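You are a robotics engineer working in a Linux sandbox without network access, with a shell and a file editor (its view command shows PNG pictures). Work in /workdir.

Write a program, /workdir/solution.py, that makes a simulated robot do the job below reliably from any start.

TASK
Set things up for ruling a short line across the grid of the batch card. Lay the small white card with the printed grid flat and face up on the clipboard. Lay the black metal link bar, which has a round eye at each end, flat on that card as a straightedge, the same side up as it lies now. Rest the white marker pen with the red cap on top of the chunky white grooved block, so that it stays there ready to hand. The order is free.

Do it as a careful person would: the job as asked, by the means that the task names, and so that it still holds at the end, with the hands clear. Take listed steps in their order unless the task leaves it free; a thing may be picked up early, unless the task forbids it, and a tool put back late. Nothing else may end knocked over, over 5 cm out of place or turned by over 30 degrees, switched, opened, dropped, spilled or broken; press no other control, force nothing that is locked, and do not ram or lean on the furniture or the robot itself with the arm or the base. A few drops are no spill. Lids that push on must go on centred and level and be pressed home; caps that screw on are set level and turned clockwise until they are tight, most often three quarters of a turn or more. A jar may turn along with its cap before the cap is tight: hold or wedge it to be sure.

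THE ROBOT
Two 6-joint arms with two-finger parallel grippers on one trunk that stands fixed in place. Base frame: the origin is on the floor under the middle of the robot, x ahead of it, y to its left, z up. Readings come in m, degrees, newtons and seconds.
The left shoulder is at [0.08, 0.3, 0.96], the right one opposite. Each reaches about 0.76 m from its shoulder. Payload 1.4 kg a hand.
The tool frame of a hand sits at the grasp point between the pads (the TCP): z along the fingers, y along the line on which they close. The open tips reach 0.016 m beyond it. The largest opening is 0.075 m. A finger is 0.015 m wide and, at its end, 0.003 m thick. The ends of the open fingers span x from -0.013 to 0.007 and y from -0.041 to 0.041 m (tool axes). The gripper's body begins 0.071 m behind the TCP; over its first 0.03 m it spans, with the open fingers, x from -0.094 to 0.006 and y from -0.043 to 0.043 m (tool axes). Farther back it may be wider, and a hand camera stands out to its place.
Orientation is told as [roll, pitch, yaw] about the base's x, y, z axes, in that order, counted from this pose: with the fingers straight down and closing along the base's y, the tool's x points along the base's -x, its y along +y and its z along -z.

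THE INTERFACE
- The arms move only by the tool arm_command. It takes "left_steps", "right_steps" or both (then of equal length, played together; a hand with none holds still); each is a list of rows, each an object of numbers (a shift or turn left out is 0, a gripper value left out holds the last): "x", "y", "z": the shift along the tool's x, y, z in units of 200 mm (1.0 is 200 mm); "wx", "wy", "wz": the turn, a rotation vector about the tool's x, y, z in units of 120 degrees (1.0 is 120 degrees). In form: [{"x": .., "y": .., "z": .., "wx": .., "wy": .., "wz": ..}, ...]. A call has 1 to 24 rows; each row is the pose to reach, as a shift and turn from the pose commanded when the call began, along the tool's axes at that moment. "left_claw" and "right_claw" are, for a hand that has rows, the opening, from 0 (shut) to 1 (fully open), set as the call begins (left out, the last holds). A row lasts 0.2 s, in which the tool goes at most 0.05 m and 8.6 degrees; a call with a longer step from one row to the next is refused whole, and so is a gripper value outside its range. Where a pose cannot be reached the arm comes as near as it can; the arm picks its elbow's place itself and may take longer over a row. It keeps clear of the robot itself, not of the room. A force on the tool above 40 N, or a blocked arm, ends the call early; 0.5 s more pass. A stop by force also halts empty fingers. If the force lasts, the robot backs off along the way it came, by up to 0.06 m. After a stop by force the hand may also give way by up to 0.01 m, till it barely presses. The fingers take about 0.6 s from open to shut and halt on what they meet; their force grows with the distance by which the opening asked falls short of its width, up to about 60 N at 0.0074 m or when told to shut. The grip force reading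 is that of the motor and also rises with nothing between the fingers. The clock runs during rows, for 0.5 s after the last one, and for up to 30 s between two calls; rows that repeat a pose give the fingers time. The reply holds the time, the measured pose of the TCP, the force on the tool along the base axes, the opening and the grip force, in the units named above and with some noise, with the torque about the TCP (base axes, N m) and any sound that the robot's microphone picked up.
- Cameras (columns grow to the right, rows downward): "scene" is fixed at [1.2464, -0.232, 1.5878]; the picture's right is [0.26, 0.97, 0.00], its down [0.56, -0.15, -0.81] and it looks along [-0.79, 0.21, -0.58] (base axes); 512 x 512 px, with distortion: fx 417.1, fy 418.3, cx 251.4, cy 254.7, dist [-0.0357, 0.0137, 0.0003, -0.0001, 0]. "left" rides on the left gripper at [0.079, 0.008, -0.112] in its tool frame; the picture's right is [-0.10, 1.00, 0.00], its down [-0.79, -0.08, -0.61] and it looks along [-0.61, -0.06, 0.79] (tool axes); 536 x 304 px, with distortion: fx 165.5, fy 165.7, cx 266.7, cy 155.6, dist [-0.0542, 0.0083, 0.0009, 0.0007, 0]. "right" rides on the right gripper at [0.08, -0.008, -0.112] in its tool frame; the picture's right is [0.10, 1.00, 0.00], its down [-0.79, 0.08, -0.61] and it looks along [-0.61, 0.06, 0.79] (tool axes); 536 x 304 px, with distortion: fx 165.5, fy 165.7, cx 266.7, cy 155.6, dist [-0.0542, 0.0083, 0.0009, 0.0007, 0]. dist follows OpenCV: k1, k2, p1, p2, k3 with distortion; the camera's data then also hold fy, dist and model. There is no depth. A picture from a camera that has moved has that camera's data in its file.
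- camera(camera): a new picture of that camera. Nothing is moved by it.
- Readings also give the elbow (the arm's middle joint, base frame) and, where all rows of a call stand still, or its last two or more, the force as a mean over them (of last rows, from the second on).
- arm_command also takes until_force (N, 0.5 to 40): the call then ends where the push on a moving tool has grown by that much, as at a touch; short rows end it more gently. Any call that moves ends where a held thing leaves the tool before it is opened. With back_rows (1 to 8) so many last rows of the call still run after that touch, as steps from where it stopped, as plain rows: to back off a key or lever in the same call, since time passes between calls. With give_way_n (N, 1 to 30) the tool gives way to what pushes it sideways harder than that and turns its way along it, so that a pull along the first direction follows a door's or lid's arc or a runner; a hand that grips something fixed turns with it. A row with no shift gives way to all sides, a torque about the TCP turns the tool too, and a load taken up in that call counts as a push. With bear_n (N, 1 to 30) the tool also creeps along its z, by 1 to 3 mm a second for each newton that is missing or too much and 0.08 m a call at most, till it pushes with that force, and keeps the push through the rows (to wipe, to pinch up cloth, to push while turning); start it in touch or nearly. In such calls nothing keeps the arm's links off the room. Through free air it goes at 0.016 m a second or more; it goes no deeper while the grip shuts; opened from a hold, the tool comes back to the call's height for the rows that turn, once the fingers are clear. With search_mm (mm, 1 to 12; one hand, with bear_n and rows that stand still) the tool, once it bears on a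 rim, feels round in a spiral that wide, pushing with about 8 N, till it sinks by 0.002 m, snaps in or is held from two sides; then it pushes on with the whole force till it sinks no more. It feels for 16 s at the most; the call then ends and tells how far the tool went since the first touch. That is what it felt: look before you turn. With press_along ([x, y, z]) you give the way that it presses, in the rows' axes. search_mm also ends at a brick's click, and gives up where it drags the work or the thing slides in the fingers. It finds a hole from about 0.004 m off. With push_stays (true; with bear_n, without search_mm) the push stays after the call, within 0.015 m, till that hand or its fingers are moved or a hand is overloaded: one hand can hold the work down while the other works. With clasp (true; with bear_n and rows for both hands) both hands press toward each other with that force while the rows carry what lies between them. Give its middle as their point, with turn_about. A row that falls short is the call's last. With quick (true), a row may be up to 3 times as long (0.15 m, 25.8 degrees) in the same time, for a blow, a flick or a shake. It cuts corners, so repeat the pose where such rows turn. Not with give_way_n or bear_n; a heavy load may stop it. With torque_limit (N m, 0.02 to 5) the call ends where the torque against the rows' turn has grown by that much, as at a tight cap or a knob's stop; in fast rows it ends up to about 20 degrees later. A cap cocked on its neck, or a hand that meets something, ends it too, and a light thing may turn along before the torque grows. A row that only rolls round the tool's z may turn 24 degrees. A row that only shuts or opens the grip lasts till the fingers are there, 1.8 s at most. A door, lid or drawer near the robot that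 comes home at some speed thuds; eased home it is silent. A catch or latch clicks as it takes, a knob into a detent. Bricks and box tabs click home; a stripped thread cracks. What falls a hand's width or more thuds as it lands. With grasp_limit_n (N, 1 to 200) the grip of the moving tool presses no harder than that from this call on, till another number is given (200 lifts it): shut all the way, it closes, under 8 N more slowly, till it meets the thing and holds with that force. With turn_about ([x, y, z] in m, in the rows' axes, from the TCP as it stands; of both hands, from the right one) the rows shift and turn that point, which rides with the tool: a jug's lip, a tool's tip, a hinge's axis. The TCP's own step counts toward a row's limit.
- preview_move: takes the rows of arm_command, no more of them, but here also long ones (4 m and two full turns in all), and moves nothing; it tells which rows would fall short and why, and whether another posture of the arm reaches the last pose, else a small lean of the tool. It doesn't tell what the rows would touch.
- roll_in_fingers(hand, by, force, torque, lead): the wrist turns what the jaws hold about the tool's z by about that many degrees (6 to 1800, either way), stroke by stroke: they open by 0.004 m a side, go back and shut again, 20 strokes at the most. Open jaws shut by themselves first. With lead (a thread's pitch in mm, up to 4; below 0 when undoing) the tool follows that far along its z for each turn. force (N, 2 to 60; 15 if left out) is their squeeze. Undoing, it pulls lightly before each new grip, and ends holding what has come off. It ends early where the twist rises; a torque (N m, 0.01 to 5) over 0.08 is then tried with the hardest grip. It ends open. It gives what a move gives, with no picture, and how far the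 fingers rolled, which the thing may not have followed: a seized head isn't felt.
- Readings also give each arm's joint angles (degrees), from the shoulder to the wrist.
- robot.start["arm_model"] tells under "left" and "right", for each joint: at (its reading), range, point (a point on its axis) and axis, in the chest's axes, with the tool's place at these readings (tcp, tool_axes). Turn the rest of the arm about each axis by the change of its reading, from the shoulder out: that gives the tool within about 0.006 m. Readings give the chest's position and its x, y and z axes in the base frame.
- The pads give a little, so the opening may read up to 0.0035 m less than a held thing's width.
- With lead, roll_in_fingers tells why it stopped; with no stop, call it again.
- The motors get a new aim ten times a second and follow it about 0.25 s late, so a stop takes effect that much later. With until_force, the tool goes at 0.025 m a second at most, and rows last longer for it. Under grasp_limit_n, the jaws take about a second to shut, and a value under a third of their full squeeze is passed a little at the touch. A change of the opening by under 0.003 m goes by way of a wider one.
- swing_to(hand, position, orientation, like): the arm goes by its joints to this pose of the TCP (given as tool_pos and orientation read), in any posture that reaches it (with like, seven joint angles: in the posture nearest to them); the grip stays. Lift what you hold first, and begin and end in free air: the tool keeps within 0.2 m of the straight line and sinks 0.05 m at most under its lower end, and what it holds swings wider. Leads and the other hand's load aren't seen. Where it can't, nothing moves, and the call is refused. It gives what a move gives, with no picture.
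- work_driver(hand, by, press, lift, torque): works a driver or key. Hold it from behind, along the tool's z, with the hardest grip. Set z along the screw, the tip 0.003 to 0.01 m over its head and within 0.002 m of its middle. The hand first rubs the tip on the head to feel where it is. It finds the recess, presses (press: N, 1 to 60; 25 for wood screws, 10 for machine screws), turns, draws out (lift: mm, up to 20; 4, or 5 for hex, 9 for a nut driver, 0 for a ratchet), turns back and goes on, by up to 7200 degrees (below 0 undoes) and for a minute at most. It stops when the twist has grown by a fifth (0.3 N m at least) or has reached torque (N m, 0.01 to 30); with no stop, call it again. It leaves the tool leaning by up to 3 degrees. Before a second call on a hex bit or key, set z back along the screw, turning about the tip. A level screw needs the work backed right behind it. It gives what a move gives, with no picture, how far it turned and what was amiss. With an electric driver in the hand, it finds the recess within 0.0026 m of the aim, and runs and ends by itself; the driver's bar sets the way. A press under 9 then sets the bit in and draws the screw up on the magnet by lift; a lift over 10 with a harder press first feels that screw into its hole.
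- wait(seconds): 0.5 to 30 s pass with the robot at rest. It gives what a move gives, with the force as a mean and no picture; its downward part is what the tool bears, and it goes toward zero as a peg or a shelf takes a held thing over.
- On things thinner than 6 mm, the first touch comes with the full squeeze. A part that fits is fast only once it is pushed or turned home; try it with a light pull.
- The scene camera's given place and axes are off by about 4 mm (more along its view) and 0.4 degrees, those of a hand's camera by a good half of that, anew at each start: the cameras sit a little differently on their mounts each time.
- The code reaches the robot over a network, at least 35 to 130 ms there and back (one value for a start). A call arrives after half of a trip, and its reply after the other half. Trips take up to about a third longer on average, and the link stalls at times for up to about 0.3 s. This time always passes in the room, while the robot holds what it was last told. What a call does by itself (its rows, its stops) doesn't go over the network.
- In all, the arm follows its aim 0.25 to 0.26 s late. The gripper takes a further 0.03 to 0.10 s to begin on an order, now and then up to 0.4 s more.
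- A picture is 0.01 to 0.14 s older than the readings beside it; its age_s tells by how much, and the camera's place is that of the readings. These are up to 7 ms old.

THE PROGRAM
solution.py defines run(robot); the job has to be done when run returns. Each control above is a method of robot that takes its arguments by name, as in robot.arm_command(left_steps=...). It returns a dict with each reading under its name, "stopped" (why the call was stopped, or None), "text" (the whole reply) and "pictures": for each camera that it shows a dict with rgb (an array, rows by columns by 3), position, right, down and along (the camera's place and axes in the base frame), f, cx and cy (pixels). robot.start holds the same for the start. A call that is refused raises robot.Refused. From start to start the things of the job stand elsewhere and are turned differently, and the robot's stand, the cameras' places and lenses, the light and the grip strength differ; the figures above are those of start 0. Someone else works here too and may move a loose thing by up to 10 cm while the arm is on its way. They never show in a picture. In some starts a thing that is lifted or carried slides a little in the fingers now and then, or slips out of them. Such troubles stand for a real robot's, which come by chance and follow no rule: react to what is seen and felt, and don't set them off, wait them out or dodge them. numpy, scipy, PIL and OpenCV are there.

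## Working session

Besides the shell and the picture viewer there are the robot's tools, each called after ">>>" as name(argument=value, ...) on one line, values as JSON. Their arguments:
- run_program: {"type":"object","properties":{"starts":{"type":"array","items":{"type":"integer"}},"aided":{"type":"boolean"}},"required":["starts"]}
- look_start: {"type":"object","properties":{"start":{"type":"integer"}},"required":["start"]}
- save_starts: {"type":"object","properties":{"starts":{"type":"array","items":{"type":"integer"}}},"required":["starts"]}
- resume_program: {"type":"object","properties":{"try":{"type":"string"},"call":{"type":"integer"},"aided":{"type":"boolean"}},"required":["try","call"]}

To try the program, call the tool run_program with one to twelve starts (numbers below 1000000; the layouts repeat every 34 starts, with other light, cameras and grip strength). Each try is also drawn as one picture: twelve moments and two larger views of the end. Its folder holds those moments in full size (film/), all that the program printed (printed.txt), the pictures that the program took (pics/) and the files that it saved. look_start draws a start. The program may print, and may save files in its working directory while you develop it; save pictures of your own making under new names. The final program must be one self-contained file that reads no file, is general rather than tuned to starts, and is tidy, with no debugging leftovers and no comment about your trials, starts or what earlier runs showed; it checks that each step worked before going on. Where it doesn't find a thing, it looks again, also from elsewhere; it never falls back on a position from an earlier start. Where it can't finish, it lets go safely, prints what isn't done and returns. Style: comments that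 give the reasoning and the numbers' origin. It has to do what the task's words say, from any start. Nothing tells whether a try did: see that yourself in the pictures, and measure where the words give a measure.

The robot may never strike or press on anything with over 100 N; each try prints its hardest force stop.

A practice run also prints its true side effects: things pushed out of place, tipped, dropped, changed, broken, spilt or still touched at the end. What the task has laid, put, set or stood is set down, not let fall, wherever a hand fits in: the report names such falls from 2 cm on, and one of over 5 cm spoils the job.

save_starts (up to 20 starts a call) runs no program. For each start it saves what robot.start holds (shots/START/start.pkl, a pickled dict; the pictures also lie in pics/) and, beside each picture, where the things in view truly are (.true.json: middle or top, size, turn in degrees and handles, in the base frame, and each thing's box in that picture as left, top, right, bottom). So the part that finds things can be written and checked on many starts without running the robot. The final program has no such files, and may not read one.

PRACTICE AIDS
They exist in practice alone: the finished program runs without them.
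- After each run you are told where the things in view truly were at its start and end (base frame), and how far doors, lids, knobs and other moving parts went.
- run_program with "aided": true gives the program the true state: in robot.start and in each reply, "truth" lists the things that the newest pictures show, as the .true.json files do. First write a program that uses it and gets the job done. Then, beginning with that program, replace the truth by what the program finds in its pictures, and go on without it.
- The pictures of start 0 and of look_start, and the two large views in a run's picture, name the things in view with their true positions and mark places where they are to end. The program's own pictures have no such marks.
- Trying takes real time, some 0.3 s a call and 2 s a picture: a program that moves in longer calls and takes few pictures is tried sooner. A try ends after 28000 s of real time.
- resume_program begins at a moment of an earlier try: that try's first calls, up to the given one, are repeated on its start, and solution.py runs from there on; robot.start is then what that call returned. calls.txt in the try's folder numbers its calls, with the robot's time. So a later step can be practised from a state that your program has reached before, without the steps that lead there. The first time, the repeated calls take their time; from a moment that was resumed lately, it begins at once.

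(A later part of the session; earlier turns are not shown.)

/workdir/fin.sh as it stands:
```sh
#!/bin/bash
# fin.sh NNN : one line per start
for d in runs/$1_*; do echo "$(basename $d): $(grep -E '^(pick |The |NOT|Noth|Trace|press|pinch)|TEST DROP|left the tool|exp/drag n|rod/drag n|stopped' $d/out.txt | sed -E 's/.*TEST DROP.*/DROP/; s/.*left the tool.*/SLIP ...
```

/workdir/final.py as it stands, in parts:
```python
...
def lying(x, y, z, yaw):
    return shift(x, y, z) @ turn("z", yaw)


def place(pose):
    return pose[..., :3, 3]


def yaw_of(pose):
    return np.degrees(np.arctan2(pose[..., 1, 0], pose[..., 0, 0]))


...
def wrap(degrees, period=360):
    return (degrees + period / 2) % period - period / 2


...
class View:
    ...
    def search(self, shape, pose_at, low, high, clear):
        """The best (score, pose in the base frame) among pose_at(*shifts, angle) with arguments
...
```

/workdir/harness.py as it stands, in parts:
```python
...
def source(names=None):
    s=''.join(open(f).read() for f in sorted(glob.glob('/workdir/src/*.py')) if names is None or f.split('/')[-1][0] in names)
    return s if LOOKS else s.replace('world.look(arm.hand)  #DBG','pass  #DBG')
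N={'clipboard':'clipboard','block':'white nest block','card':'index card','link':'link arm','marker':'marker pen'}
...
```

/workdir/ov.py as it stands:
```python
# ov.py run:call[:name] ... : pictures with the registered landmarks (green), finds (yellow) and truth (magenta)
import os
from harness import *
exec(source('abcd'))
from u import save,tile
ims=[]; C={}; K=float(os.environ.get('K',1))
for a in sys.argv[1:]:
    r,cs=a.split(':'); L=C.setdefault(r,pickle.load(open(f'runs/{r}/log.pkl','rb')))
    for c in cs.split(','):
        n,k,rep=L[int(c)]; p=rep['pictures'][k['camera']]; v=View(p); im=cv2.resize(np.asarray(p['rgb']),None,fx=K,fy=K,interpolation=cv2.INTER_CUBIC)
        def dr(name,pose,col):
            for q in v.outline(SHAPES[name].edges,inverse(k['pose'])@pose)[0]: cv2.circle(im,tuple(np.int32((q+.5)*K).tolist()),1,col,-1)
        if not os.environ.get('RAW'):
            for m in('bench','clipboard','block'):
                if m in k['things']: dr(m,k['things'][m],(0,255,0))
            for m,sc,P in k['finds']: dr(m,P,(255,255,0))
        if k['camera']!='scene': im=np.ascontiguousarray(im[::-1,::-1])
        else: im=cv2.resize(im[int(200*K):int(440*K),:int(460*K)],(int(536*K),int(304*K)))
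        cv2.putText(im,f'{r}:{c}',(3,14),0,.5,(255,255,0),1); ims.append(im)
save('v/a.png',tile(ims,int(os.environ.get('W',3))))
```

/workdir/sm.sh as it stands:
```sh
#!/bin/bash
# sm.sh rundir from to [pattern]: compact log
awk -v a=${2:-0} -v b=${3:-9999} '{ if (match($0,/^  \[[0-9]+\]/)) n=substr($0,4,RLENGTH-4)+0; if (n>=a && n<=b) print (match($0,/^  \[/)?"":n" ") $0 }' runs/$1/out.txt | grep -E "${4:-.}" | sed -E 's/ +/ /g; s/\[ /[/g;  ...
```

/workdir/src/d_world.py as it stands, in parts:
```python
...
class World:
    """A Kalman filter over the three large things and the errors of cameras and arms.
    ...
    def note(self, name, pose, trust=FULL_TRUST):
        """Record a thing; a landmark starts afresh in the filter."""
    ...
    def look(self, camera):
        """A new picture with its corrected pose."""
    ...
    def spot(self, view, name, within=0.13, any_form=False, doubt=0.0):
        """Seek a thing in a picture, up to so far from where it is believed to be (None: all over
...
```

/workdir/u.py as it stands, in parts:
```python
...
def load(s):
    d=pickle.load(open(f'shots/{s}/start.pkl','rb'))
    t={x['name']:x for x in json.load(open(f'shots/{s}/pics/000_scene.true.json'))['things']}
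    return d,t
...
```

>>> run_program(starts=[40,44,25,53,54,55,56,57,58,59,60,61], aided=true)

```text
start 40: the program ran to its end; ended at 335 s after 180 calls; force stops 0; side effects: none; picture: runs/036_start40/film.png
truly, at the start (base frame, m): index card middle [0.557, -0.265, 0.901], turned 176.0 degrees; clipboard middle [0.585, -0.012, 0.91], turned 2.0 degrees; link arm middle [0.644, 0.381, 0.907], turned -2.0 degrees; marker pen middle [0.57, 0.3, 0.909], turned 0.0 degrees; white nest block middle [0.577, 0.224, 0.935], turned 173.0 degrees; red tag middle [0.443, -0.095, 0.879], turned 0.0 degrees; near fixture clamp middle [0.537, -0.537, 1.013], turned to 31.0 degrees (shut 0.0, open 95.0); round sensor connector middle [0.681, -0.176, 0.911], turned 7.0 degrees; near fixture swing stop middle [0.67, -0.413, 1.043], turned to -90.0 degrees (shut -90.0, open 0.0); black link arm bush middle [0.687, 0.38, 0.92], slid to 0.0 (shut 0.0, open 0.01); sensor lead middle [0.731, -0.5, 0.931]
truly, at the end (base frame, m): index card middle [0.56, 0.015, 0.906], turned 158.0 degrees; clipboard middle [0.582, -0.012, 0.91], turned 2.0 degrees; link arm middle [0.564, 0.009, 0.914], turned -22.0 degrees; marker pen middle [0.578, 0.24, 0.969], turned -6.0 degrees; white nest block middle [0.577, 0.224, 0.935], turned 173.0 degrees; red tag middle [0.443, -0.095, 0.879], turned 0.0 degrees; near fixture clamp middle [0.537, -0.537, 1.013], turned to 31.0 degrees (shut 0.0, open 95.0); near fixture swing stop middle [0.67, -0.413, 1.043], turned to -90.0 degrees (shut -90.0, open 0.0); round sensor connector middle [0.68, -0.175, 0.911], turned 8.0 degrees
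truly, parts that move: near fixture clamp turns from 0 (shut) to 95 (open) degrees: 31 at the start, 31 to 31 on the way, 31 at the end; near fixture swing stop turns from -90 (shut) to 0 (open) degrees: -90 at the start, -90 to -90 on the way, -90 at the end; black link arm bush slides from 0 (shut) to 10 (open) mm: 0 at the start, 0 to 0 on the way, 0 at the end

start 44: the program ran to its end; ended at 254 s after 148 calls; force stops 0; side effects: none; picture: runs/036_start44/film.png
truly, at the start (base frame, m): index card middle [0.588, -0.237, 0.901], turned 88.0 degrees; clipboard middle [0.636, 0.038, 0.91], turned 2.0 degrees; link arm middle [0.672, 0.422, 0.907], turned 27.0 degrees; marker pen middle [0.62, 0.35, 0.909], turned 0.0 degrees; white nest block middle [0.597, 0.283, 0.935], turned 180.0 degrees; red tag middle [0.493, -0.045, 0.879], turned 0.0 degrees; near fixture clamp middle [0.587, -0.487, 1.013], turned to 31.0 degrees (shut 0.0, open 95.0); near fixture swing stop middle [0.72, -0.363, 1.043], turned to -90.0 degrees (shut -90.0, open 0.0); round sensor connector middle [0.732, -0.126, 0.911], turned 7.0 degrees; sensor lead middle [0.781, -0.45, 0.931]; black link arm bush middle [0.711, 0.441, 0.92], slid to 0.0 (shut 0.0, open 0.01)
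truly, at the end (base frame, m): index card middle [0.605, 0.064, 0.906], turned 150.0 degrees; clipboard middle [0.635, 0.036, 0.91], turned 2.0 degrees; link arm middle [0.609, 0.061, 0.914], turned -29.0 degrees; marker pen middle [0.597, 0.301, 0.969], turned 0.0 degrees; white nest block middle [0.597, 0.283, 0.935], turned 180.0 degrees; near fixture clamp middle [0.587, -0.487, 1.013], turned to 31.0 degrees (shut 0.0, open 95.0); red tag middle [0.493, -0.045, 0.879], turned 0.0 degrees; near fixture swing stop middle [0.72, -0.363, 1.043], turned to -90.0 degrees (shut -90.0, open 0.0)
truly, parts that move: near fixture clamp turns from 0 (shut) to 95 (open) degrees: 31 at the start, 31 to 31 on the way, 31 at the end; near fixture swing stop turns from -90 (shut) to 0 (open) degrees: -90 at the start, -90 to -90 on the way, -90 at the end; black link arm bush slides from 0 (shut) to 10 (open) mm: 0 at the start, 0 to 0 on the way, 0 at the end

start 25: the program ran to its end; ended at 282 s after 153 calls; force stops 0; side effects: none; picture: runs/036_start25/film.png
truly, at the start (base frame, m): index card middle [0.53, -0.31, 0.901], turned -108.0 degrees; clipboard middle [0.586, 0.037, 0.91], turned 2.0 degrees; link arm middle [0.681, 0.409, 0.907], turned 49.0 degrees; marker pen middle [0.516, 0.364, 0.909], turned 5.0 degrees; white nest block middle [0.595, 0.254, 0.935], turned 0.0 degrees; near fixture clamp middle [0.537, -0.487, 1.013], turned to 31.0 degrees (shut 0.0, open 95.0); red tag middle [0.443, -0.045, 0.879], turned 0.0 degrees; near fixture swing stop middle [0.67, -0.363, 1.043], turned to -90.0 degrees (shut -90.0, open 0.0); black link arm bush middle [0.709, 0.441, 0.92], slid to 0.0 (shut 0.0, open 0.01);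 purple nutrunner bit middle [0.496, -0.8, 0.889], turned to 0.0 degrees (shut 0.0, open 360.0); sensor lead middle [0.731, -0.45, 0.931]
truly, at the end (base frame, m): index card middle [0.553, 0.061, 0.906], turned -30.0 degrees; clipboard middle [0.585, 0.036, 0.91], turned 2.0 degrees; link arm middle [0.551, 0.06, 0.914], turned -31.0 degrees; marker pen middle [0.594, 0.231, 0.969], turned 0.0 degrees; white nest block middle [0.595, 0.254, 0.935], turned 0.0 degrees; near fixture clamp middle [0.537, -0.487, 1.013], turned to 31.0 degrees (shut 0.0, open 95.0); red tag middle [0.443, -0.045, 0.879], turned 0.0 degrees; near fixture swing stop middle [0.67, -0.363, 1.043], turned to -90.0 degrees (shut -90.0, open 0.0); black link arm bush middle [0.588, 0.037, 0.927], slid to 0.0 (shut 0.0, open 0.01); round sensor connector middle [0.685, -0.145, 0.907], turned 10.0 degrees
truly, parts that move: near fixture clamp turns from 0 (shut) to 95 (open) degrees: 31 at the start, 31 to 31 on the way, 31 at the end; near fixture swing stop turns from -90 (shut) to 0 (open) degrees: -90 at the start, -90 to -90 on the way, -90 at the end; black link arm bush slides from 0 (shut) to 10 (open) mm: 0 at the start, 0 to 0 on the way, 0 at the end; purple nutrunner bit turns from 0 (shut) to 360 (open) degrees: 0 at the start, 0 to 0 on the way, 0 at the end

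start 53: the program ran to its end; ended at 289 s after 154 calls; force stops 0; side effects: none; picture: runs/036_start53/film.png
truly, at the start (base frame, m): index card middle [0.576, -0.417, 0.901], turned -67.0 degrees; clipboard middle [0.636, -0.063, 0.91], turned 2.0 degrees; link arm middle [0.583, 0.279, 0.907], turned -31.0 degrees; marker pen middle [0.701, 0.29, 0.909], turned -79.0 degrees; white nest block middle [0.645, 0.154, 0.935], turned 0.0 degrees; black link arm bush middle [0.62, 0.256, 0.92], slid to 0.0 (shut 0.0, open 0.01); near fixture clamp middle [0.587, -0.587, 1.013], turned to 31.0 degrees (shut 0.0, open 95.0); red tag middle [0.493, -0.145, 0.879], turned 0.0 degrees; near fixture swing stop middle [0.72, -0.463, 1.043], turned to -90.0 degrees (shut -90.0, open 0.0); sensor lead middle [0.781, -0.55, 0.931]
truly, at the end (base frame, m): index card middle [0.618, -0.051, 0.906], turned -36.0 degrees; clipboard middle [0.635, -0.063, 0.91], turned 2.0 degrees; link arm middle [0.611, -0.042, 0.914], turned -35.0 degrees; marker pen middle [0.608, 0.136, 0.969], turned 1.0 degrees; white nest block middle [0.645, 0.154, 0.935], turned 0.0 degrees; red tag middle [0.493, -0.145, 0.879], turned 0.0 degrees; near fixture clamp middle [0.587, -0.587, 1.013], turned to 31.0 degrees (shut 0.0, open 95.0); black link arm bush middle [0.646, -0.067, 0.927], slid to 0.0 (shut 0.0, open 0.01); near fixture swing stop middle [0.72, -0.463, 1.043], turned to -90.0 degrees (shut -90.0, open 0.0)
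truly, parts that move: black link arm bush slides from 0 (shut) to 10 (open) mm: 0 at the start, 0 to 0 on the way, 0 at the end; near fixture clamp turns from 0 (shut) to 95 (open) degrees: 31 at the start, 31 to 31 on the way, 31 at the end; near fixture swing stop turns from -90 (shut) to 0 (open) degrees: -90 at the start, -90 to -90 on the way, -90 at the end

start 54: the program ran to its end; ended at 61 s after 25 calls; force stops 0; side effects: none; picture: runs/036_start54/film.png
truly, at the start (base frame, m): index card middle [0.679, -0.301, 0.901], turned -87.0 degrees; clipboard middle [0.686, -0.013, 0.91], turned 2.0 degrees; link arm middle [0.602, 0.39, 0.907], turned -10.0 degrees; marker pen middle [0.741, 0.297, 0.909], turned -9.0 degrees; white nest block middle [0.695, 0.204, 0.935], turned 0.0 degrees; red tag middle [0.543, -0.095, 0.879], turned 0.0 degrees; black link arm bush middle [0.644, 0.382, 0.92], slid to 0.0 (shut 0.0, open 0.01); near fixture clamp middle [0.637, -0.537, 1.013], turned to 31.0 degrees (shut 0.0, open 95.0); round sensor connector middle [0.785, -0.195, 0.907], turned 9.0 degrees; near fixture swing stop middle [0.77, -0.413, 1.043], turned to -90.0 degrees (shut -90.0, open 0.0)
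truly, at the end (base frame, m): index card middle [0.679, -0.301, 0.901], turned -87.0 degrees; clipboard middle [0.686, -0.013, 0.91], turned 2.0 degrees; link arm middle [0.602, 0.39, 0.907], turned -10.0 degrees; marker pen middle [0.741, 0.297, 0.909], turned -9.0 degrees; white nest block middle [0.695, 0.204, 0.935], turned 0.0 degrees; red tag middle [0.543, -0.095, 0.879], turned 0.0 degrees; thin grey lead middle [0.844, 0.115, 0.906]; black link arm bush middle [0.644, 0.382, 0.92], slid to 0.0 (shut 0.0, open 0.01); round sensor connector middle [0.785, -0.195, 0.907], turned 9.0 degrees; near fixture clamp middle [0.637, -0.537, 1.013], turned to 31.0 degrees (shut 0.0, open 95.0); white plug middle [0.936, -0.159, 0.951], turned -5.0 degrees
truly, parts that move: black link arm bush slides from 0 (shut) to 10 (open) mm: 0 at the start, 0 to 0 on the way, 0 at the end; near fixture clamp turns from 0 (shut) to 95 (open) degrees: 31 at the start, 31 to 31 on the way, 31 at the end; near fixture swing stop turns from -90 (shut) to 0 (open) degrees: -90 at the start, -90 to -90 on the way, -90 at the end

start 55: the program ran to its end; ended at 264 s after 145 calls; force stops 0; side effects: none; picture: runs/036_start55/film.png
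truly, at the start (base frame, m): index card middle [0.54, -0.253, 0.901], turned 55.0 degrees; clipboard middle [0.586, 0.037, 0.91], turned 2.0 degrees; link arm middle [0.686, 0.399, 0.907], turned 167.0 degrees; marker pen middle [0.529, 0.348, 0.909], turned 25.0 degrees; white nest block middle [0.595, 0.254, 0.935], turned 0.0 degrees; red tag middle [0.443, -0.045, 0.879], turned 0.0 degrees; near fixture clamp middle [0.537, -0.487, 1.013], turned to 31.0 degrees (shut 0.0, open 95.0); near fixture swing stop middle [0.67, -0.363, 1.043], turned to -90.0 degrees (shut -90.0, open 0.0); round sensor connector middle [0.685, -0.145, 0.907], turned 9.0 degrees; black link arm bush middle [0.644, 0.409, 0.92], slid to 0.0 (shut 0.0, open 0.01); sensor lead middle [0.731, -0.45, 0.931]
truly, at the end (base frame, m): index card middle [0.555, 0.057, 0.906], turned 150.0 degrees; clipboard middle [0.583, 0.034, 0.91], turned 2.0 degrees; link arm middle [0.566, 0.063, 0.914], turned 165.0 degrees; marker pen middle [0.597, 0.232, 0.969], turned 0.0 degrees; white nest block middle [0.595, 0.254, 0.935], turned 0.0 degrees; near fixture clamp middle [0.537, -0.487, 1.013], turned to 31.0 degrees (shut 0.0, open 95.0); red tag middle [0.443, -0.045, 0.879], turned 0.0 degrees; black link arm bush middle [0.525, 0.075, 0.927], slid to 0.0 (shut 0.0, open 0.01); near fixture swing stop middle [0.67, -0.363, 1.043], turned to -90.0 degrees (shut -90.0, open 0.0); round sensor connector middle [0.682, -0.148, 0.907], turned 10.0 degrees
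truly, parts that move: near fixture clamp turns from 0 (shut) to 95 (open) degrees: 31 at the start, 31 to 31 on the way, 31 at the end; near fixture swing stop turns from -90 (shut) to 0 (open) degrees: -90 at the start, -90 to -90 on the way, -90 at the end; black link arm bush slides from 0 (shut) to 10 (open) mm: 0 at the start, 0 to 0 on the way, 0 at the end

start 56: the program ran to its end; ended at 289 s after 162 calls; force stops 0; side effects: none; picture: runs/036_start56/film.png
truly, at the start (base frame, m): index card middle [0.621, -0.316, 0.901], turned 45.0 degrees; clipboard middle [0.686, -0.013, 0.91], turned 2.0 degrees; link arm middle [0.62, 0.37, 0.907], turned -22.0 degrees; marker pen middle [0.725, 0.33, 0.909], turned -86.0 degrees; white nest block middle [0.695, 0.204, 0.935], turned 0.0 degrees; red tag middle [0.543, -0.095, 0.879], turned 0.0 degrees; black link arm bush middle [0.66, 0.354, 0.92], slid to 0.0 (shut 0.0, open 0.01); near fixture clamp middle [0.637, -0.537, 1.013], turned to 31.0 degrees (shut 0.0, open 95.0); round sensor connector middle [0.785, -0.195, 0.907], turned 9.0 degrees; near fixture swing stop middle [0.77, -0.413, 1.043], turned to -90.0 degrees (shut -90.0, open 0.0)
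truly, at the end (base frame, m): index card middle [0.653, 0.001, 0.906], turned 133.0 degrees; clipboard middle [0.684, -0.015, 0.91], turned 2.0 degrees; link arm middle [0.657, 0.001, 0.914], turned -41.0 degrees; marker pen middle [0.661, 0.181, 0.969], turned 0.0 degrees; white nest block middle [0.695, 0.204, 0.935], turned 0.0 degrees; red tag middle [0.543, -0.095, 0.879], turned 0.0 degrees; near fixture clamp middle [0.637, -0.537, 1.013], turned to 31.0 degrees (shut 0.0, open 95.0)
truly, parts that move: black link arm bush slides from 0 (shut) to 10 (open) mm: 0 at the start, 0 to 0 on the way, 0 at the end; near fixture clamp turns from 0 (shut) to 95 (open) degrees: 31 at the start, 31 to 31 on the way, 31 at the end; near fixture swing stop turns from -90 (shut) to 0 (open) degrees: -90 at the start, -90 to -90 on the way, -90 at the end

start 57: the program ran to its end; ended at 304 s after 165 calls; force stops 0; side effects: none; picture: runs/036_start57/film.png
truly, at the start (base frame, m): index card middle [0.573, -0.289, 0.901], turned 168.0 degrees; clipboard middle [0.636, -0.013, 0.91], turned 2.0 degrees; link arm middle [0.651, 0.357, 0.907], turned 18.0 degrees; marker pen middle [0.598, 0.28, 0.909], turned -179.0 degrees; white nest block middle [0.645, 0.204, 0.935], turned 0.0 degrees; red tag middle [0.493, -0.095, 0.879], turned 0.0 degrees; black link arm bush middle [0.692, 0.37, 0.92], slid to 0.0 (shut 0.0, open 0.01); near fixture clamp middle [0.587, -0.537, 1.013], turned to 31.0 degrees (shut 0.0, open 95.0); round sensor connector middle [0.735, -0.195, 0.907], turned 9.0 degrees; near fixture swing stop middle [0.72, -0.413, 1.043], turned to -90.0 degrees (shut -90.0, open 0.0); sensor lead middle [0.781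, -0.5, 0.931]; thin grey lead middle [0.794, 0.115, 0.906]
truly, at the end (base frame, m): index card middle [0.605, 0.011, 0.906], turned 161.0 degrees; clipboard middle [0.632, -0.013, 0.91], turned 2.0 degrees; link arm middle [0.612, 0.007, 0.914], turned -18.0 degrees; marker pen middle [0.632, 0.183, 0.969], turned 180.0 degrees; white nest block middle [0.645, 0.204, 0.935], turned 0.0 degrees; red tag middle [0.493, -0.095, 0.879], turned 0.0 degrees; near fixture clamp middle [0.587, -0.537, 1.013], turned to 31.0 degrees (shut 0.0, open 95.0); near fixture swing stop middle [0.72, -0.413, 1.043], turned to -90.0 degrees (shut -90.0, open 0.0)
truly, parts that move: black link arm bush slides from 0 (shut) to 10 (open) mm: 0 at the start, 0 to 0 on the way, 0 at the end; near fixture clamp turns from 0 (shut) to 95 (open) degrees: 31 at the start, 31 to 31 on the way, 31 at the end; near fixture swing stop turns from -90 (shut) to 0 (open) degrees: -90 at the start, -90 to -90 on the way, -90 at the end

start 58: the program ran to its end; ended at 258 s after 145 calls; force stops 0; side effects: none; picture: runs/036_start58/film.png
truly, at the start (base frame, m): index card middle [0.592, -0.254, 0.901], turned -128.0 degrees; clipboard middle [0.636, 0.037, 0.91], turned 2.0 degrees; link arm middle [0.607, 0.415, 0.907], turned 0.0 degrees; marker pen middle [0.586, 0.351, 0.909], turned 16.0 degrees; white nest block middle [0.645, 0.254, 0.935], turned 0.0 degrees; red tag middle [0.493, -0.045, 0.879], turned 0.0 degrees; black link arm bush middle [0.65, 0.415, 0.92], slid to 0.0 (shut 0.0, open 0.01); near fixture clamp middle [0.587, -0.487, 1.013], turned to 31.0 degrees (shut 0.0, open 95.0); near fixture swing stop middle [0.72, -0.363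, 1.043], turned to -90.0 degrees (shut -90.0, open 0.0); round sensor connector middle [0.735, -0.145, 0.907], turned 9.0 degrees; sensor lead middle [0.781, -0.45, 0.931]; thin grey lead middle [0.794, 0.165, 0.906]
truly, at the end (base frame, m): index card middle [0.611, 0.052, 0.906], turned -34.0 degrees; clipboard middle [0.632, 0.033, 0.91], turned 2.0 degrees; link arm middle [0.614, 0.05, 0.914], turned -33.0 degrees; marker pen middle [0.647, 0.232, 0.969], turned 1.0 degrees; white nest block middle [0.645, 0.254, 0.935], turned 0.0 degrees; near fixture clamp middle [0.587, -0.487, 1.013], turned to 31.0 degrees (shut 0.0, open 95.0); red tag middle [0.493, -0.045, 0.879], turned 0.0 degrees; near fixture swing stop middle [0.72, -0.363, 1.043], turned to -90.0 degrees (shut -90.0, open 0.0)
truly, parts that move: black link arm bush slides from 0 (shut) to 10 (open) mm: 0 at the start, 0 to 0 on the way, 0 at the end; near fixture clamp turns from 0 (shut) to 95 (open) degrees: 31 at the start, 31 to 31 on the way, 31 at the end; near fixture swing stop turns from -90 (shut) to 0 (open) degrees: -90 at the start, -90 to -90 on the way, -90 at the end

start 59: the program ran to its end; ended at 296 s after 163 calls; force stops 0; side effects: none; picture: runs/036_start59/film.png
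truly, at the start (base frame, m): index card middle [0.53, -0.31, 0.901], turned -108.0 degrees; clipboard middle [0.586, 0.037, 0.91], turned 2.0 degrees; link arm middle [0.681, 0.409, 0.907], turned 49.0 degrees; marker pen middle [0.516, 0.364, 0.909], turned 5.0 degrees; white nest block middle [0.595, 0.254, 0.935], turned 0.0 degrees; near fixture clamp middle [0.537, -0.487, 1.013], turned to 31.0 degrees (shut 0.0, open 95.0); red tag middle [0.443, -0.045, 0.879], turned 0.0 degrees; near fixture swing stop middle [0.67, -0.363, 1.043], turned to -90.0 degrees (shut -90.0, open 0.0); black link arm bush middle [0.709, 0.441, 0.92], slid to 0.0 (shut 0.0, open 0.01); purple nutrunner bit middle [0.496, -0.8, 0.889], turned to 0.0 degrees (shut 0.0, open 360.0); sensor lead middle [0.731, -0.45, 0.931]
truly, at the end (base frame, m): index card middle [0.556, 0.062, 0.906], turned -30.0 degrees; clipboard middle [0.585, 0.035, 0.91], turned 2.0 degrees; link arm middle [0.56, 0.06, 0.914], turned -27.0 degrees; marker pen middle [0.594, 0.232, 0.97], turned 0.0 degrees; white nest block middle [0.595, 0.254, 0.935], turned 0.0 degrees; near fixture clamp middle [0.537, -0.487, 1.013], turned to 31.0 degrees (shut 0.0, open 95.0); red tag middle [0.443, -0.045, 0.879], turned 0.0 degrees; near fixture swing stop middle [0.67, -0.363, 1.043], turned to -90.0 degrees (shut -90.0, open 0.0); black link arm bush middle [0.598, 0.04, 0.926], slid to 0.0 (shut 0.0, open 0.01); round sensor connector middle [0.684, -0.146, 0.907], turned 10.0 degrees
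truly, parts that move: near fixture clamp turns from 0 (shut) to 95 (open) degrees: 31 at the start, 31 to 31 on the way, 31 at the end; near fixture swing stop turns from -90 (shut) to 0 (open) degrees: -90 at the start, -90 to -90 on the way, -90 at the end; black link arm bush slides from 0 (shut) to 10 (open) mm: 0 at the start, 0 to 0 on the way, 0 at the end; purple nutrunner bit turns from 0 (shut) to 360 (open) degrees: 0 at the start, 0 to 0 on the way, 0 at the end

start 60: the program ran to its end; ended at 252 s after 145 calls; force stops 0; side effects: none; picture: runs/036_start60/film.png
truly, at the start (base frame, m): index card middle [0.601, -0.288, 0.901], turned 102.0 degrees; clipboard middle [0.636, -0.013, 0.91], turned 2.0 degrees; link arm middle [0.652, 0.386, 0.907], turned 1.0 degrees; marker pen middle [0.638, 0.298, 0.909], turned 177.0 degrees; white nest block middle [0.645, 0.204, 0.935], turned 0.0 degrees; red tag middle [0.493, -0.095, 0.879], turned 0.0 degrees; black link arm bush middle [0.695, 0.387, 0.92], slid to 0.0 (shut 0.0, open 0.01); near fixture clamp middle [0.587, -0.537, 1.013], turned to 31.0 degrees (shut 0.0, open 95.0); round sensor connector middle [0.735, -0.195, 0.907], turned 9.0 degrees; near fixture swing stop middle [0.72, -0.413, 1.043], turned to -90.0 degrees (shut -90.0, open 0.0); sensor lead middle [0.781, -0.5, 0.931]; thin grey lead middle [0.794, 0.115, 0.906]
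truly, at the end (base frame, m): index card middle [0.608, 0.019, 0.906], turned 144.0 degrees; clipboard middle [0.635, -0.014, 0.91], turned 2.0 degrees; link arm middle [0.61, 0.015, 0.914], turned -36.0 degrees; marker pen middle [0.646, 0.184, 0.969], turned -180.0 degrees; white nest block middle [0.645, 0.204, 0.935], turned 0.0 degrees; red tag middle [0.493, -0.095, 0.879], turned 0.0 degrees; near fixture clamp middle [0.587, -0.537, 1.013], turned to 31.0 degrees (shut 0.0, open 95.0); near fixture swing stop middle [0.72, -0.413, 1.043], turned to -90.0 degrees (shut -90.0, open 0.0)
truly, parts that move: black link arm bush slides from 0 (shut) to 10 (open) mm: 0 at the start, 0 to 0 on the way, 0 at the end; near fixture clamp turns from 0 (shut) to 95 (open) degrees: 31 at the start, 31 to 31 on the way, 31 at the end; near fixture swing stop turns from -90 (shut) to 0 (open) degrees: -90 at the start, -90 to -90 on the way, -90 at the end

start 61: the program ran to its end; ended at 243 s after 137 calls; force stops 0; side effects: none; picture: runs/036_start61/film.png
truly, at the start (base frame, m): index card middle [0.608, -0.364, 0.901], turned 59.0 degrees; clipboard middle [0.636, -0.012, 0.91], turned 2.0 degrees; link arm middle [0.546, 0.371, 0.907], turned 171.0 degrees; marker pen middle [0.649, 0.307, 0.909], turned 178.0 degrees; white nest block middle [0.588, 0.217, 0.935], turned 7.0 degrees; black link arm bush middle [0.503, 0.377, 0.92], slid to 0.0 (shut 0.0, open 0.01); near fixture clamp middle [0.587, -0.537, 1.013], turned to 31.0 degrees (shut 0.0, open 95.0); near fixture swing stop middle [0.72, -0.413, 1.043], turned to -90.0 degrees (shut -90.0, open 0.0); red tag middle [0.493, -0.095, 0.879], turned 0.0 degrees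; purple nutrunner bit middle [0.546, -0.85, 0.889], turned to 0.0 degrees (shut 0.0, open 360.0); sensor lead middle [0.781, -0.5, 0.931]
truly, at the end (base frame, m): index card middle [0.606, -0.001, 0.906], turned 142.0 degrees; clipboard middle [0.632, -0.016, 0.91], turned 2.0 degrees; link arm middle [0.602, -0.001, 0.914], turned 141.0 degrees; marker pen middle [0.591, 0.196, 0.969], turned -174.0 degrees; white nest block middle [0.588, 0.217, 0.935], turned 7.0 degrees; red tag middle [0.493, -0.095, 0.879], turned 0.0 degrees; near fixture clamp middle [0.587, -0.537, 1.013], turned to 31.0 degrees (shut 0.0, open 95.0); black link arm bush middle [0.568, 0.026, 0.927], slid to 0.0 (shut 0.0, open 0.01); near fixture swing stop middle [0.72, -0.413, 1.043], turned to -90.0 degrees (shut -90.0, open 0.0)
truly, parts that move: black link arm bush slides from 0 (shut) to 10 (open) mm: 0 at the start, 0 to 0 on the way, 0 at the end; near fixture clamp turns from 0 (shut) to 95 (open) degrees: 31 at the start, 31 to 31 on the way, 31 at the end; near fixture swing stop turns from -90 (shut) to 0 (open) degrees: -90 at the start, -90 to -90 on the way, -90 at the end; purple nutrunner bit turns from 0 (shut) to 360 (open) degrees: 0 at the start, 0 to 0 on the way, 0 at the end
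```

```bash
cd /workdir; ./fin.sh 036; ./sm.sh 036_start54 0 30 'spot|look |Noth'; python ov.py 036_start54:1,4,7
```

```text
036_start25: p P m0f l14f drag115 l0f c+ m+ l+ 
036_start40: p P l0f m1f c+ l+ m+ 
036_start44: p P l3f m2f c+ l+ m+ 
036_start53: p P l0f l1f m8f c+ l+ m+ 
036_start54: Nothing is done: the clipboard cannot be found. 
036_start55: p P l0f l16f m0f c+ l+ m+ 
036_start56: p P l4f m10h drag120 m6f c+ l+ m+ 
036_start57: p P l0f m1f c+ l+ m+ 
036_start58: p P l0f l0f m0f c+ l+ m+ 
036_start59: p P m0f m0f l14f drag125 l0f c+ m+ l+ 
036_start60: p P l0f m0f c+ l+ m+ 
036_start61: p P l0f m0f c+ l+ m+ 
 [1] look scene fit 0.00
1 spot block ok 0.79 [684 201 900] 1 err [-11 -2] 1
1 spot clipboard NO 0.59 [676 -21 900] 3 err [-9 -8] 1
 [4] look scene fit 0.51
4 spot clipboard NO 0.56 [676 -21 900] 3 err [-9 -8] 1
 [5] look scene fit 0.51
5 spot clipboard NO 0.56 [676 -20 900] 3 err [-9 -7] 1
 [7] look scene fit 0.52
7 spot clipboard NO 0.52 [672 95 900] 1 err [-13 108] -1
 [10] look left fit 0.63
10 spot clipboard NO 0.58 [679 -21 900] 2 err [-6 -8] -0
 [13] look left fit 0.57
13 spot clipboard NO 0.45 [725 34 900] -84 err [39 47] -86
 [16] look left fit 0.52
16 spot clipboard NO 0.38 [866 378 900] -104 err [180 391] -106
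 [19] look left fit 0.51
19 spot clipboard NO 0.40 [755 150 900] -130 err [69 163] -132
 [22] look left fit 0.51
22 spot clipboard NO 0.38 [771 392 900] -101 err [85 405] -103
 [25] look left fit 0.52
25 spot clipboard NO 0.60 [682 -15 900] 4 err [-4 -2] 2
25 Nothing is done: the clipboard cannot be found.
```

View /workdir/v/a.png

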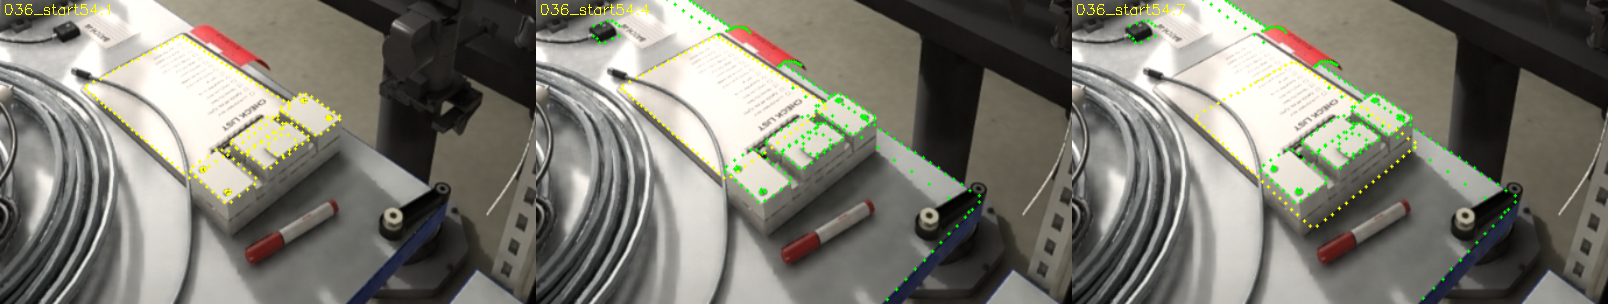

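```bash
cd /workdir && ls shots | wc -l; ls shots | sort -n | tr '\n' ' '; cat bench3.py
```

```text
40
0 1 2 3 4 5 6 7 8 9 10 11 12 13 14 15 16 17 18 19 20 21 22 23 24 25 26 27 28 29 30 31 32 33 34 35 36 37 38 39 # landmark: score at the true pose and the best false one
import os; os.environ['OMP_NUM_THREADS']=os.environ['OPENBLAS_NUM_THREADS']='1'
from harness import *
exec(source('abcd')); cv2.setNumThreads(1)
from multiprocessing import Pool
D=pickle.load(open('v/dsb.pkl','rb')); n=sys.argv[1]
GOOD_FIT[n]=2
def one(i):
    d=D[i]; v=View(d['pic']); v.pose=d['pose']; v.clear=np.float32(d['clear']); w=World.__new__(World); w.things={k:d['things'][k] for k in('bench','clipboard','block')}
    P=w.things[n]; w.spot(v,n,0); s0=w.tried[0][0]; del w.things[n]
    if n=='clipboard': del w.things['block']
    w.spot(v,n); got=max(w.tried,key=lambda t:t[0]); ok=apart(got[1],P)<.02
    sc=v.score
    v.score=lambda sh,poses,c,st: sc(sh,poses,c,st)*(norm(place(v.pose@poses-P),axis=-1)>.03)
    w.spot(v,n); f=max(w.tried,key=lambda t:t[0])
    v.score=sc; w.things[n]=P@turn('z',180); w.spot(v,n,0)
    return d['tag'],d['cam']=='scene',s0,f[0],ok,w.tried[0][0]
with Pool(2) as pool: R=pool.map(one,range(len(D)))
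for sc in(1,0):
    Q=[r for r in R if r[1]==sc]
    print('scene' if sc else 'hand',len(Q),'true',np.percentile([r[2] for r in Q],[5,25,50]).round(2).tolist(),[f'{r[0]}:{r[2]:.2f}' for r in sorted(Q,key=lambda r:r[2])[:6]])
    print('   false',np.percentile([r[3] for r in Q],[50,75,95]).round(2).tolist(),[f'{r[0]}:{r[3]:.2f}' for r in sorted(Q,key=lambda r:-r[3])[:6]])
    print('   missed',[f'{r[0]}:{r[2]:.2f}/{r[3]:.2f}/{r[5]:.2f}' for r in Q if not r[4]][:12],'flip margin',np.percentile([r[2]-r[5] for r in Q],[0,5,50]).round(3).tolist())
```

>>> save_starts(starts=[200,201,202,203,204,205,206,207,208,209,210,211,212,213,214,215,216,217,218,219])

```text
shots/200: start.pkl, pics/000_scene.true.json, pics/000_right.true.json, pics/000_left.true.json
shots/201: start.pkl, pics/000_scene.true.json, pics/000_right.true.json, pics/000_left.true.json
shots/202: start.pkl, pics/000_scene.true.json, pics/000_right.true.json, pics/000_left.true.json
shots/203: start.pkl, pics/000_scene.true.json, pics/000_right.true.json, pics/000_left.true.json
shots/204: start.pkl, pics/000_scene.true.json, pics/000_right.true.json, pics/000_left.true.json
shots/205: start.pkl, pics/000_scene.true.json, pics/000_right.true.json, pics/000_left.true.json
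shots/206: start.pkl, pics/000_scene.true.json, pics/000_right.true.json, pics/000_left.true.json
shots/207: start.pkl, pics/000_scene.true.json, pics/000_right.true.json, pics/000_left.true.json
shots/208: start.pkl, pics/000_scene.true.json, pics/000_right.true.json, pics/000_left.true.json
shots/209: start.pkl, pics/000_scene.true.json, pics/000_right.true.json, pics/000_left.true.json
shots/210: start.pkl, pics/000_scene.true.json, pics/000_right.true.json, pics/000_left.true.json
shots/211: start.pkl, pics/000_scene.true.json, pics/000_right.true.json, pics/000_left.true.json
shots/212: start.pkl, pics/000_scene.true.json, pics/000_right.true.json, pics/000_left.true.json
shots/213: start.pkl, pics/000_scene.true.json, pics/000_right.true.json, pics/000_left.true.json
shots/214: start.pkl, pics/000_scene.true.json, pics/000_right.true.json, pics/000_left.true.json
shots/215: start.pkl, pics/000_scene.true.json, pics/000_right.true.json, pics/000_left.true.json
shots/216: start.pkl, pics/000_scene.true.json, pics/000_right.true.json, pics/000_left.true.json
shots/217: start.pkl, pics/000_scene.true.json, pics/000_right.true.json, pics/000_left.true.json
shots/218: start.pkl, pics/000_scene.true.json, pics/000_right.true.json, pics/000_left.true.json
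shots/219: start.pkl, pics/000_scene.true.json, pics/000_right.true.json, pics/000_left.true.json
```

>>> save_starts(starts=[220,221,222,223,224,225,226,227,228,229,230,231,232,233,234,235,236,237,238,239])

```text
shots/220: start.pkl, pics/000_scene.true.json, pics/000_right.true.json, pics/000_left.true.json
shots/221: start.pkl, pics/000_scene.true.json, pics/000_right.true.json, pics/000_left.true.json
shots/222: start.pkl, pics/000_scene.true.json, pics/000_right.true.json, pics/000_left.true.json
shots/223: start.pkl, pics/000_scene.true.json, pics/000_right.true.json, pics/000_left.true.json
shots/224: start.pkl, pics/000_scene.true.json, pics/000_right.true.json, pics/000_left.true.json
shots/225: start.pkl, pics/000_scene.true.json, pics/000_right.true.json, pics/000_left.true.json
shots/226: start.pkl, pics/000_scene.true.json, pics/000_right.true.json, pics/000_left.true.json
shots/227: start.pkl, pics/000_scene.true.json, pics/000_right.true.json, pics/000_left.true.json
shots/228: start.pkl, pics/000_scene.true.json, pics/000_right.true.json, pics/000_left.true.json
shots/229: start.pkl, pics/000_scene.true.json, pics/000_right.true.json, pics/000_left.true.json
shots/230: start.pkl, pics/000_scene.true.json, pics/000_right.true.json, pics/000_left.true.json
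shots/231: start.pkl, pics/000_scene.true.json, pics/000_right.true.json, pics/000_left.true.json
shots/232: start.pkl, pics/000_scene.true.json, pics/000_right.true.json, pics/000_left.true.json
shots/233: start.pkl, pics/000_scene.true.json, pics/000_right.true.json, pics/000_left.true.json
shots/234: start.pkl, pics/000_scene.true.json, pics/000_right.true.json, pics/000_left.true.json
shots/235: start.pkl, pics/000_scene.true.json, pics/000_right.true.json, pics/000_left.true.json
shots/236: start.pkl, pics/000_scene.true.json, pics/000_right.true.json, pics/000_left.true.json
shots/237: start.pkl, pics/000_scene.true.json, pics/000_right.true.json, pics/000_left.true.json
shots/238: start.pkl, pics/000_scene.true.json, pics/000_right.true.json, pics/000_left.true.json
shots/239: start.pkl, pics/000_scene.true.json, pics/000_right.true.json, pics/000_left.true.json
```

>>> save_starts(starts=[240,241,242,243,244,245,246,247,248,249,250,251,252,253,254,255,256,257,258,259])

```text
shots/240: start.pkl, pics/000_scene.true.json, pics/000_right.true.json, pics/000_left.true.json
shots/241: start.pkl, pics/000_scene.true.json, pics/000_right.true.json, pics/000_left.true.json
shots/242: start.pkl, pics/000_scene.true.json, pics/000_right.true.json, pics/000_left.true.json
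shots/243: start.pkl, pics/000_scene.true.json, pics/000_right.true.json, pics/000_left.true.json
shots/244: start.pkl, pics/000_scene.true.json, pics/000_right.true.json, pics/000_left.true.json
shots/245: start.pkl, pics/000_scene.true.json, pics/000_right.true.json, pics/000_left.true.json
shots/246: start.pkl, pics/000_scene.true.json, pics/000_right.true.json, pics/000_left.true.json
shots/247: start.pkl, pics/000_scene.true.json, pics/000_right.true.json, pics/000_left.true.json
shots/248: start.pkl, pics/000_scene.true.json, pics/000_right.true.json, pics/000_left.true.json
shots/249: start.pkl, pics/000_scene.true.json, pics/000_right.true.json, pics/000_left.true.json
shots/250: start.pkl, pics/000_scene.true.json, pics/000_right.true.json, pics/000_left.true.json
shots/251: start.pkl, pics/000_scene.true.json, pics/000_right.true.json, pics/000_left.true.json
shots/252: start.pkl, pics/000_scene.true.json, pics/000_right.true.json, pics/000_left.true.json
shots/253: start.pkl, pics/000_scene.true.json, pics/000_right.true.json, pics/000_left.true.json
shots/254: start.pkl, pics/000_scene.true.json, pics/000_right.true.json, pics/000_left.true.json
shots/255: start.pkl, pics/000_scene.true.json, pics/000_right.true.json, pics/000_left.true.json
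shots/256: start.pkl, pics/000_scene.true.json, pics/000_right.true.json, pics/000_left.true.json
shots/257: start.pkl, pics/000_scene.true.json, pics/000_right.true.json, pics/000_left.true.json
shots/258: start.pkl, pics/000_scene.true.json, pics/000_right.true.json, pics/000_left.true.json
shots/259: start.pkl, pics/000_scene.true.json, pics/000_right.true.json, pics/000_left.true.json
```

>>> save_starts(starts=[260,261,262,263,264,265,266,267,268,269,270,271,272,273,274,275,276,277,278,279])

```text
shots/260: start.pkl, pics/000_scene.true.json, pics/000_right.true.json, pics/000_left.true.json
shots/261: start.pkl, pics/000_scene.true.json, pics/000_right.true.json, pics/000_left.true.json
shots/262: start.pkl, pics/000_scene.true.json, pics/000_right.true.json, pics/000_left.true.json
shots/263: start.pkl, pics/000_scene.true.json, pics/000_right.true.json, pics/000_left.true.json
shots/264: start.pkl, pics/000_scene.true.json, pics/000_right.true.json, pics/000_left.true.json
shots/265: start.pkl, pics/000_scene.true.json, pics/000_right.true.json, pics/000_left.true.json
shots/266: start.pkl, pics/000_scene.true.json, pics/000_right.true.json, pics/000_left.true.json
shots/267: start.pkl, pics/000_scene.true.json, pics/000_right.true.json, pics/000_left.true.json
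shots/268: start.pkl, pics/000_scene.true.json, pics/000_right.true.json, pics/000_left.true.json
shots/269: start.pkl, pics/000_scene.true.json, pics/000_right.true.json, pics/000_left.true.json
shots/270: start.pkl, pics/000_scene.true.json, pics/000_right.true.json, pics/000_left.true.json
shots/271: start.pkl, pics/000_scene.true.json, pics/000_right.true.json, pics/000_left.true.json
shots/272: start.pkl, pics/000_scene.true.json, pics/000_right.true.json, pics/000_left.true.json
shots/273: start.pkl, pics/000_scene.true.json, pics/000_right.true.json, pics/000_left.true.json
shots/274: start.pkl, pics/000_scene.true.json, pics/000_right.true.json, pics/000_left.true.json
shots/275: start.pkl, pics/000_scene.true.json, pics/000_right.true.json, pics/000_left.true.json
shots/276: start.pkl, pics/000_scene.true.json, pics/000_right.true.json, pics/000_left.true.json
shots/277: start.pkl, pics/000_scene.true.json, pics/000_right.true.json, pics/000_left.true.json
shots/278: start.pkl, pics/000_scene.true.json, pics/000_right.true.json, pics/000_left.true.json
shots/279: start.pkl, pics/000_scene.true.json, pics/000_right.true.json, pics/000_left.true.json
```

>>> save_starts(starts=[280,281,282,283,284,285,286,287,288,289,290,291,292,293,294,295,296,297,298,299])

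```text
shots/280: start.pkl, pics/000_scene.true.json, pics/000_right.true.json, pics/000_left.true.json
shots/281: start.pkl, pics/000_scene.true.json, pics/000_right.true.json, pics/000_left.true.json
shots/282: start.pkl, pics/000_scene.true.json, pics/000_right.true.json, pics/000_left.true.json
shots/283: start.pkl, pics/000_scene.true.json, pics/000_right.true.json, pics/000_left.true.json
shots/284: start.pkl, pics/000_scene.true.json, pics/000_right.true.json, pics/000_left.true.json
shots/285: start.pkl, pics/000_scene.true.json, pics/000_right.true.json, pics/000_left.true.json
shots/286: start.pkl, pics/000_scene.true.json, pics/000_right.true.json, pics/000_left.true.json
shots/287: start.pkl, pics/000_scene.true.json, pics/000_right.true.json, pics/000_left.true.json
shots/288: start.pkl, pics/000_scene.true.json, pics/000_right.true.json, pics/000_left.true.json
shots/289: start.pkl, pics/000_scene.true.json, pics/000_right.true.json, pics/000_left.true.json
shots/290: start.pkl, pics/000_scene.true.json, pics/000_right.true.json, pics/000_left.true.json
shots/291: start.pkl, pics/000_scene.true.json, pics/000_right.true.json, pics/000_left.true.json
shots/292: start.pkl, pics/000_scene.true.json, pics/000_right.true.json, pics/000_left.true.json
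shots/293: start.pkl, pics/000_scene.true.json, pics/000_right.true.json, pics/000_left.true.json
shots/294: start.pkl, pics/000_scene.true.json, pics/000_right.true.json, pics/000_left.true.json
shots/295: start.pkl, pics/000_scene.true.json, pics/000_right.true.json, pics/000_left.true.json
shots/296: start.pkl, pics/000_scene.true.json, pics/000_right.true.json, pics/000_left.true.json
shots/297: start.pkl, pics/000_scene.true.json, pics/000_right.true.json, pics/000_left.true.json
shots/298: start.pkl, pics/000_scene.true.json, pics/000_right.true.json, pics/000_left.true.json
shots/299: start.pkl, pics/000_scene.true.json, pics/000_right.true.json, pics/000_left.true.json
```

>>> save_starts(starts=[300,301,302,303,304,305,306,307,308,309,310,311,312,313,314,315,316,317,318,319])

```text
shots/300: start.pkl, pics/000_scene.true.json, pics/000_right.true.json, pics/000_left.true.json
shots/301: start.pkl, pics/000_scene.true.json, pics/000_right.true.json, pics/000_left.true.json
shots/302: start.pkl, pics/000_scene.true.json, pics/000_right.true.json, pics/000_left.true.json
shots/303: start.pkl, pics/000_scene.true.json, pics/000_right.true.json, pics/000_left.true.json
shots/304: start.pkl, pics/000_scene.true.json, pics/000_right.true.json, pics/000_left.true.json
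shots/305: start.pkl, pics/000_scene.true.json, pics/000_right.true.json, pics/000_left.true.json
shots/306: start.pkl, pics/000_scene.true.json, pics/000_right.true.json, pics/000_left.true.json
shots/307: start.pkl, pics/000_scene.true.json, pics/000_right.true.json, pics/000_left.true.json
shots/308: start.pkl, pics/000_scene.true.json, pics/000_right.true.json, pics/000_left.true.json
shots/309: start.pkl, pics/000_scene.true.json, pics/000_right.true.json, pics/000_left.true.json
shots/310: start.pkl, pics/000_scene.true.json, pics/000_right.true.json, pics/000_left.true.json
shots/311: start.pkl, pics/000_scene.true.json, pics/000_right.true.json, pics/000_left.true.json
shots/312: start.pkl, pics/000_scene.true.json, pics/000_right.true.json, pics/000_left.true.json
shots/313: start.pkl, pics/000_scene.true.json, pics/000_right.true.json, pics/000_left.true.json
shots/314: start.pkl, pics/000_scene.true.json, pics/000_right.true.json, pics/000_left.true.json
shots/315: start.pkl, pics/000_scene.true.json, pics/000_right.true.json, pics/000_left.true.json
shots/316: start.pkl, pics/000_scene.true.json, pics/000_right.true.json, pics/000_left.true.json
shots/317: start.pkl, pics/000_scene.true.json, pics/000_right.true.json, pics/000_left.true.json
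shots/318: start.pkl, pics/000_scene.true.json, pics/000_right.true.json, pics/000_left.true.json
shots/319: start.pkl, pics/000_scene.true.json, pics/000_right.true.json, pics/000_left.true.json
```

```bash
cd /workdir && head -c 400 shots/200/pics/000_scene.true.json; cat > sv.py <<'EOF'
# the survey on all saved starts' first scene picture
import os; os.environ['OMP_NUM_THREADS']=os.environ['OPENBLAS_NUM_THREADS']='1'
from harness import *
import json
exec(source()); cv2.setNumThreads(1)
from multiprocessing import Pool
def one(s):
    st=pickle.load(open(f'shots/{s}/start.pkl','rb')); T={}
    for c in('left','right','scene'):
        j=json.load(open(f'shots/{s}/pics/000_{c}.true.json')); j=j if isinstance(j,list) else j['things']; T.update({t['name']:t for t in j})
    class R:
        start=st
        def camera(camera): return st
    w=World(R); v=w.look('scene')
    sc,b=v.search(SHAPES["bench"], lambda x, y, yaw: lying(x, y, BENCH_TOP, yaw),(0.35, 0.2, 0), (0.7, 0.62, 0), v.clear); w.note('bench',b)
    t=T.get('red tag'); out={'bench':(sc,t is None or norm(place(b)[:2]-t['centre'][:2]-(.016,.505))<.03,0)}
    for n in N:
        if n=='card': v=w.look('scene')
        if n in('card','link','marker') and not('block' in w.things and 'clipboard' in w.things): continue
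        w.spot(v,n); sc,p,f=w.last_score; t=T.get(N[n])
        good=lambda p: t is not None and norm(place(p)[:2]-t['centre'][:2])<.03 and abs(wrap(yaw_of(p)-t['yaw'],180 if n=='block' else 360))<20
        out[n]=(sc,good(p),max([x[0] for x in w.tried if not good(x[1])],default=0),n in w.things)
    return s,out
if __name__=='__main__':
    S=sorted(map(int,os.listdir('shots')))
    with Pool(2) as pool: R=pool.map(one,S)
    pickle.dump(R,open('v/sv.pkl','wb'))
    for n in ['bench',*N]:
        tr=sorted((round(float(o[n][0]),2),s) for s,o in R if n in o and o[n][1]); fa=sorted(((round(float(o[n][0]),2),s)+(('ACC',) if n!='bench' and o[n][3] else ()) for s,o in R if n in o and not o[n][1]),reverse=True)
        print(n,GOOD_FIT[n],len(tr),'below',sum(x[0]<GOOD_FIT[n] for x in tr),'median',tr[len(tr)//2][0],tr[:10],'\n   wrong',len(fa),fa[:10])
EOF
time python sv.py
```

```text
{"time_s": 0.0, "things": [{"name": "index card", "centre": [0.624, -0.326, 0.901], "size": [0.127, 0.076, 0.002], "yaw": 89.0, "tilt": 0, "foot_top_z": [0.9, 0.902], "box": [84, 319, 143, 359]}, {"name": "clipboard", "centre": [0.686, 0.037, 0.91], "size": [0.228, 0.32, 0.018], "yaw": 2.0, "tilt": 0, "foot_top_z": [0.9, 0.919], "box": [196, 272, 355, 387]}, {"name": "link arm", "centre": [0.59, 0bench 0.45 159 below 3 median 0.66 [(0.4, 274), (0.42, 277), (0.43, 250), (0.45, 267), (0.46, 233), (0.47, 15), (0.47, 28), (0.49, 6), (0.5, 236), (0.51, 26)] 
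   wrong 1 [(0.37, 284)]
clipboard 0.6 160 below 0 median 0.82 [(0.63, 36), (0.63, 284), (0.63, 306), (0.64, 22), (0.64, 296), (0.65, 231), (0.65, 250), (0.65, 255), (0.66, 218), (0.66, 252)] 
   wrong 0 []
block 0.64 153 below 3 median 0.8 [(0.43, 245), (0.51, 27), (0.63, 16), (0.65, 315), (0.71, 231), (0.72, 297), (0.74, 259), (0.75, 33), (0.75, 318), (0.76, 10)] 
   wrong 7 [(0.52, 207), (0.51, 276), (0.51, 255), (0.5, 265), (0.5, 252), (0.45, 280), (0.44, 302)]
card 0.59 141 below 0 median 0.77 [(0.59, 7), (0.59, 9), (0.59, 18), (0.59, 313), (0.59, 315), (0.61, 256), (0.62, 38), (0.62, 241), (0.63, 36), (0.63, 212)] 
   wrong 9 [(0.58, 223), (0.57, 221), (0.57, 15), (0.57, 6), (0.56, 289), (0.56, 204), (0.55, 306), (0.55, 21), (0.54, 218)]
link 0.64 143 below 2 median 0.83 [(0.57, 221), (0.61, 247), (0.69, 236), (0.69, 305), (0.69, 312), (0.7, 274), (0.7, 294), (0.71, 228), (0.71, 257), (0.72, 3)] 
   wrong 7 [(0.68, 32, 'ACC'), (0.65, 266, 'ACC'), (0.62, 284), (0.61, 270), (0.6, 223), (0.6, 200), (0.55, 224)]
marker 0.65 129 below 13 median 0.83 [(0.38, 3), (0.47, 226), (0.47, 278), (0.5, 230), (0.51, 284), (0.56, 216), (0.59, 287), (0.62, 215), (0.62, 301), (0.62, 310)] 
   wrong 21 [(0.72, 202, 'ACC'), (0.66, 244, 'ACC'), (0.62, 242), (0.58, 250), (0.54, 225), (0.52, 273), (0.52, 258), (0.49, 318), (0.49, 292), (0.49, 30)]
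real	7m29.999s
user	14m14.390s
sys	0m3.108s
```

```bash
cd /workdir && python - <<'EOF'
import cv2,numpy as np
ims=[]
for s in (284,274,277,250,202,244,266,207):
    im=cv2.imread(f'shots/{s}/pics/000_scene.png'); im=cv2.resize(im,(400,400),interpolation=cv2.INTER_AREA); cv2.putText(im,str(s),(5,18),0,.6,(0,255,255),2); ims.append(im)
cv2.imwrite('v/a.png',np.vstack([np.hstack(ims[:4]),np.hstack(ims[4:])]))
EOF
```

```text
(no output)
```

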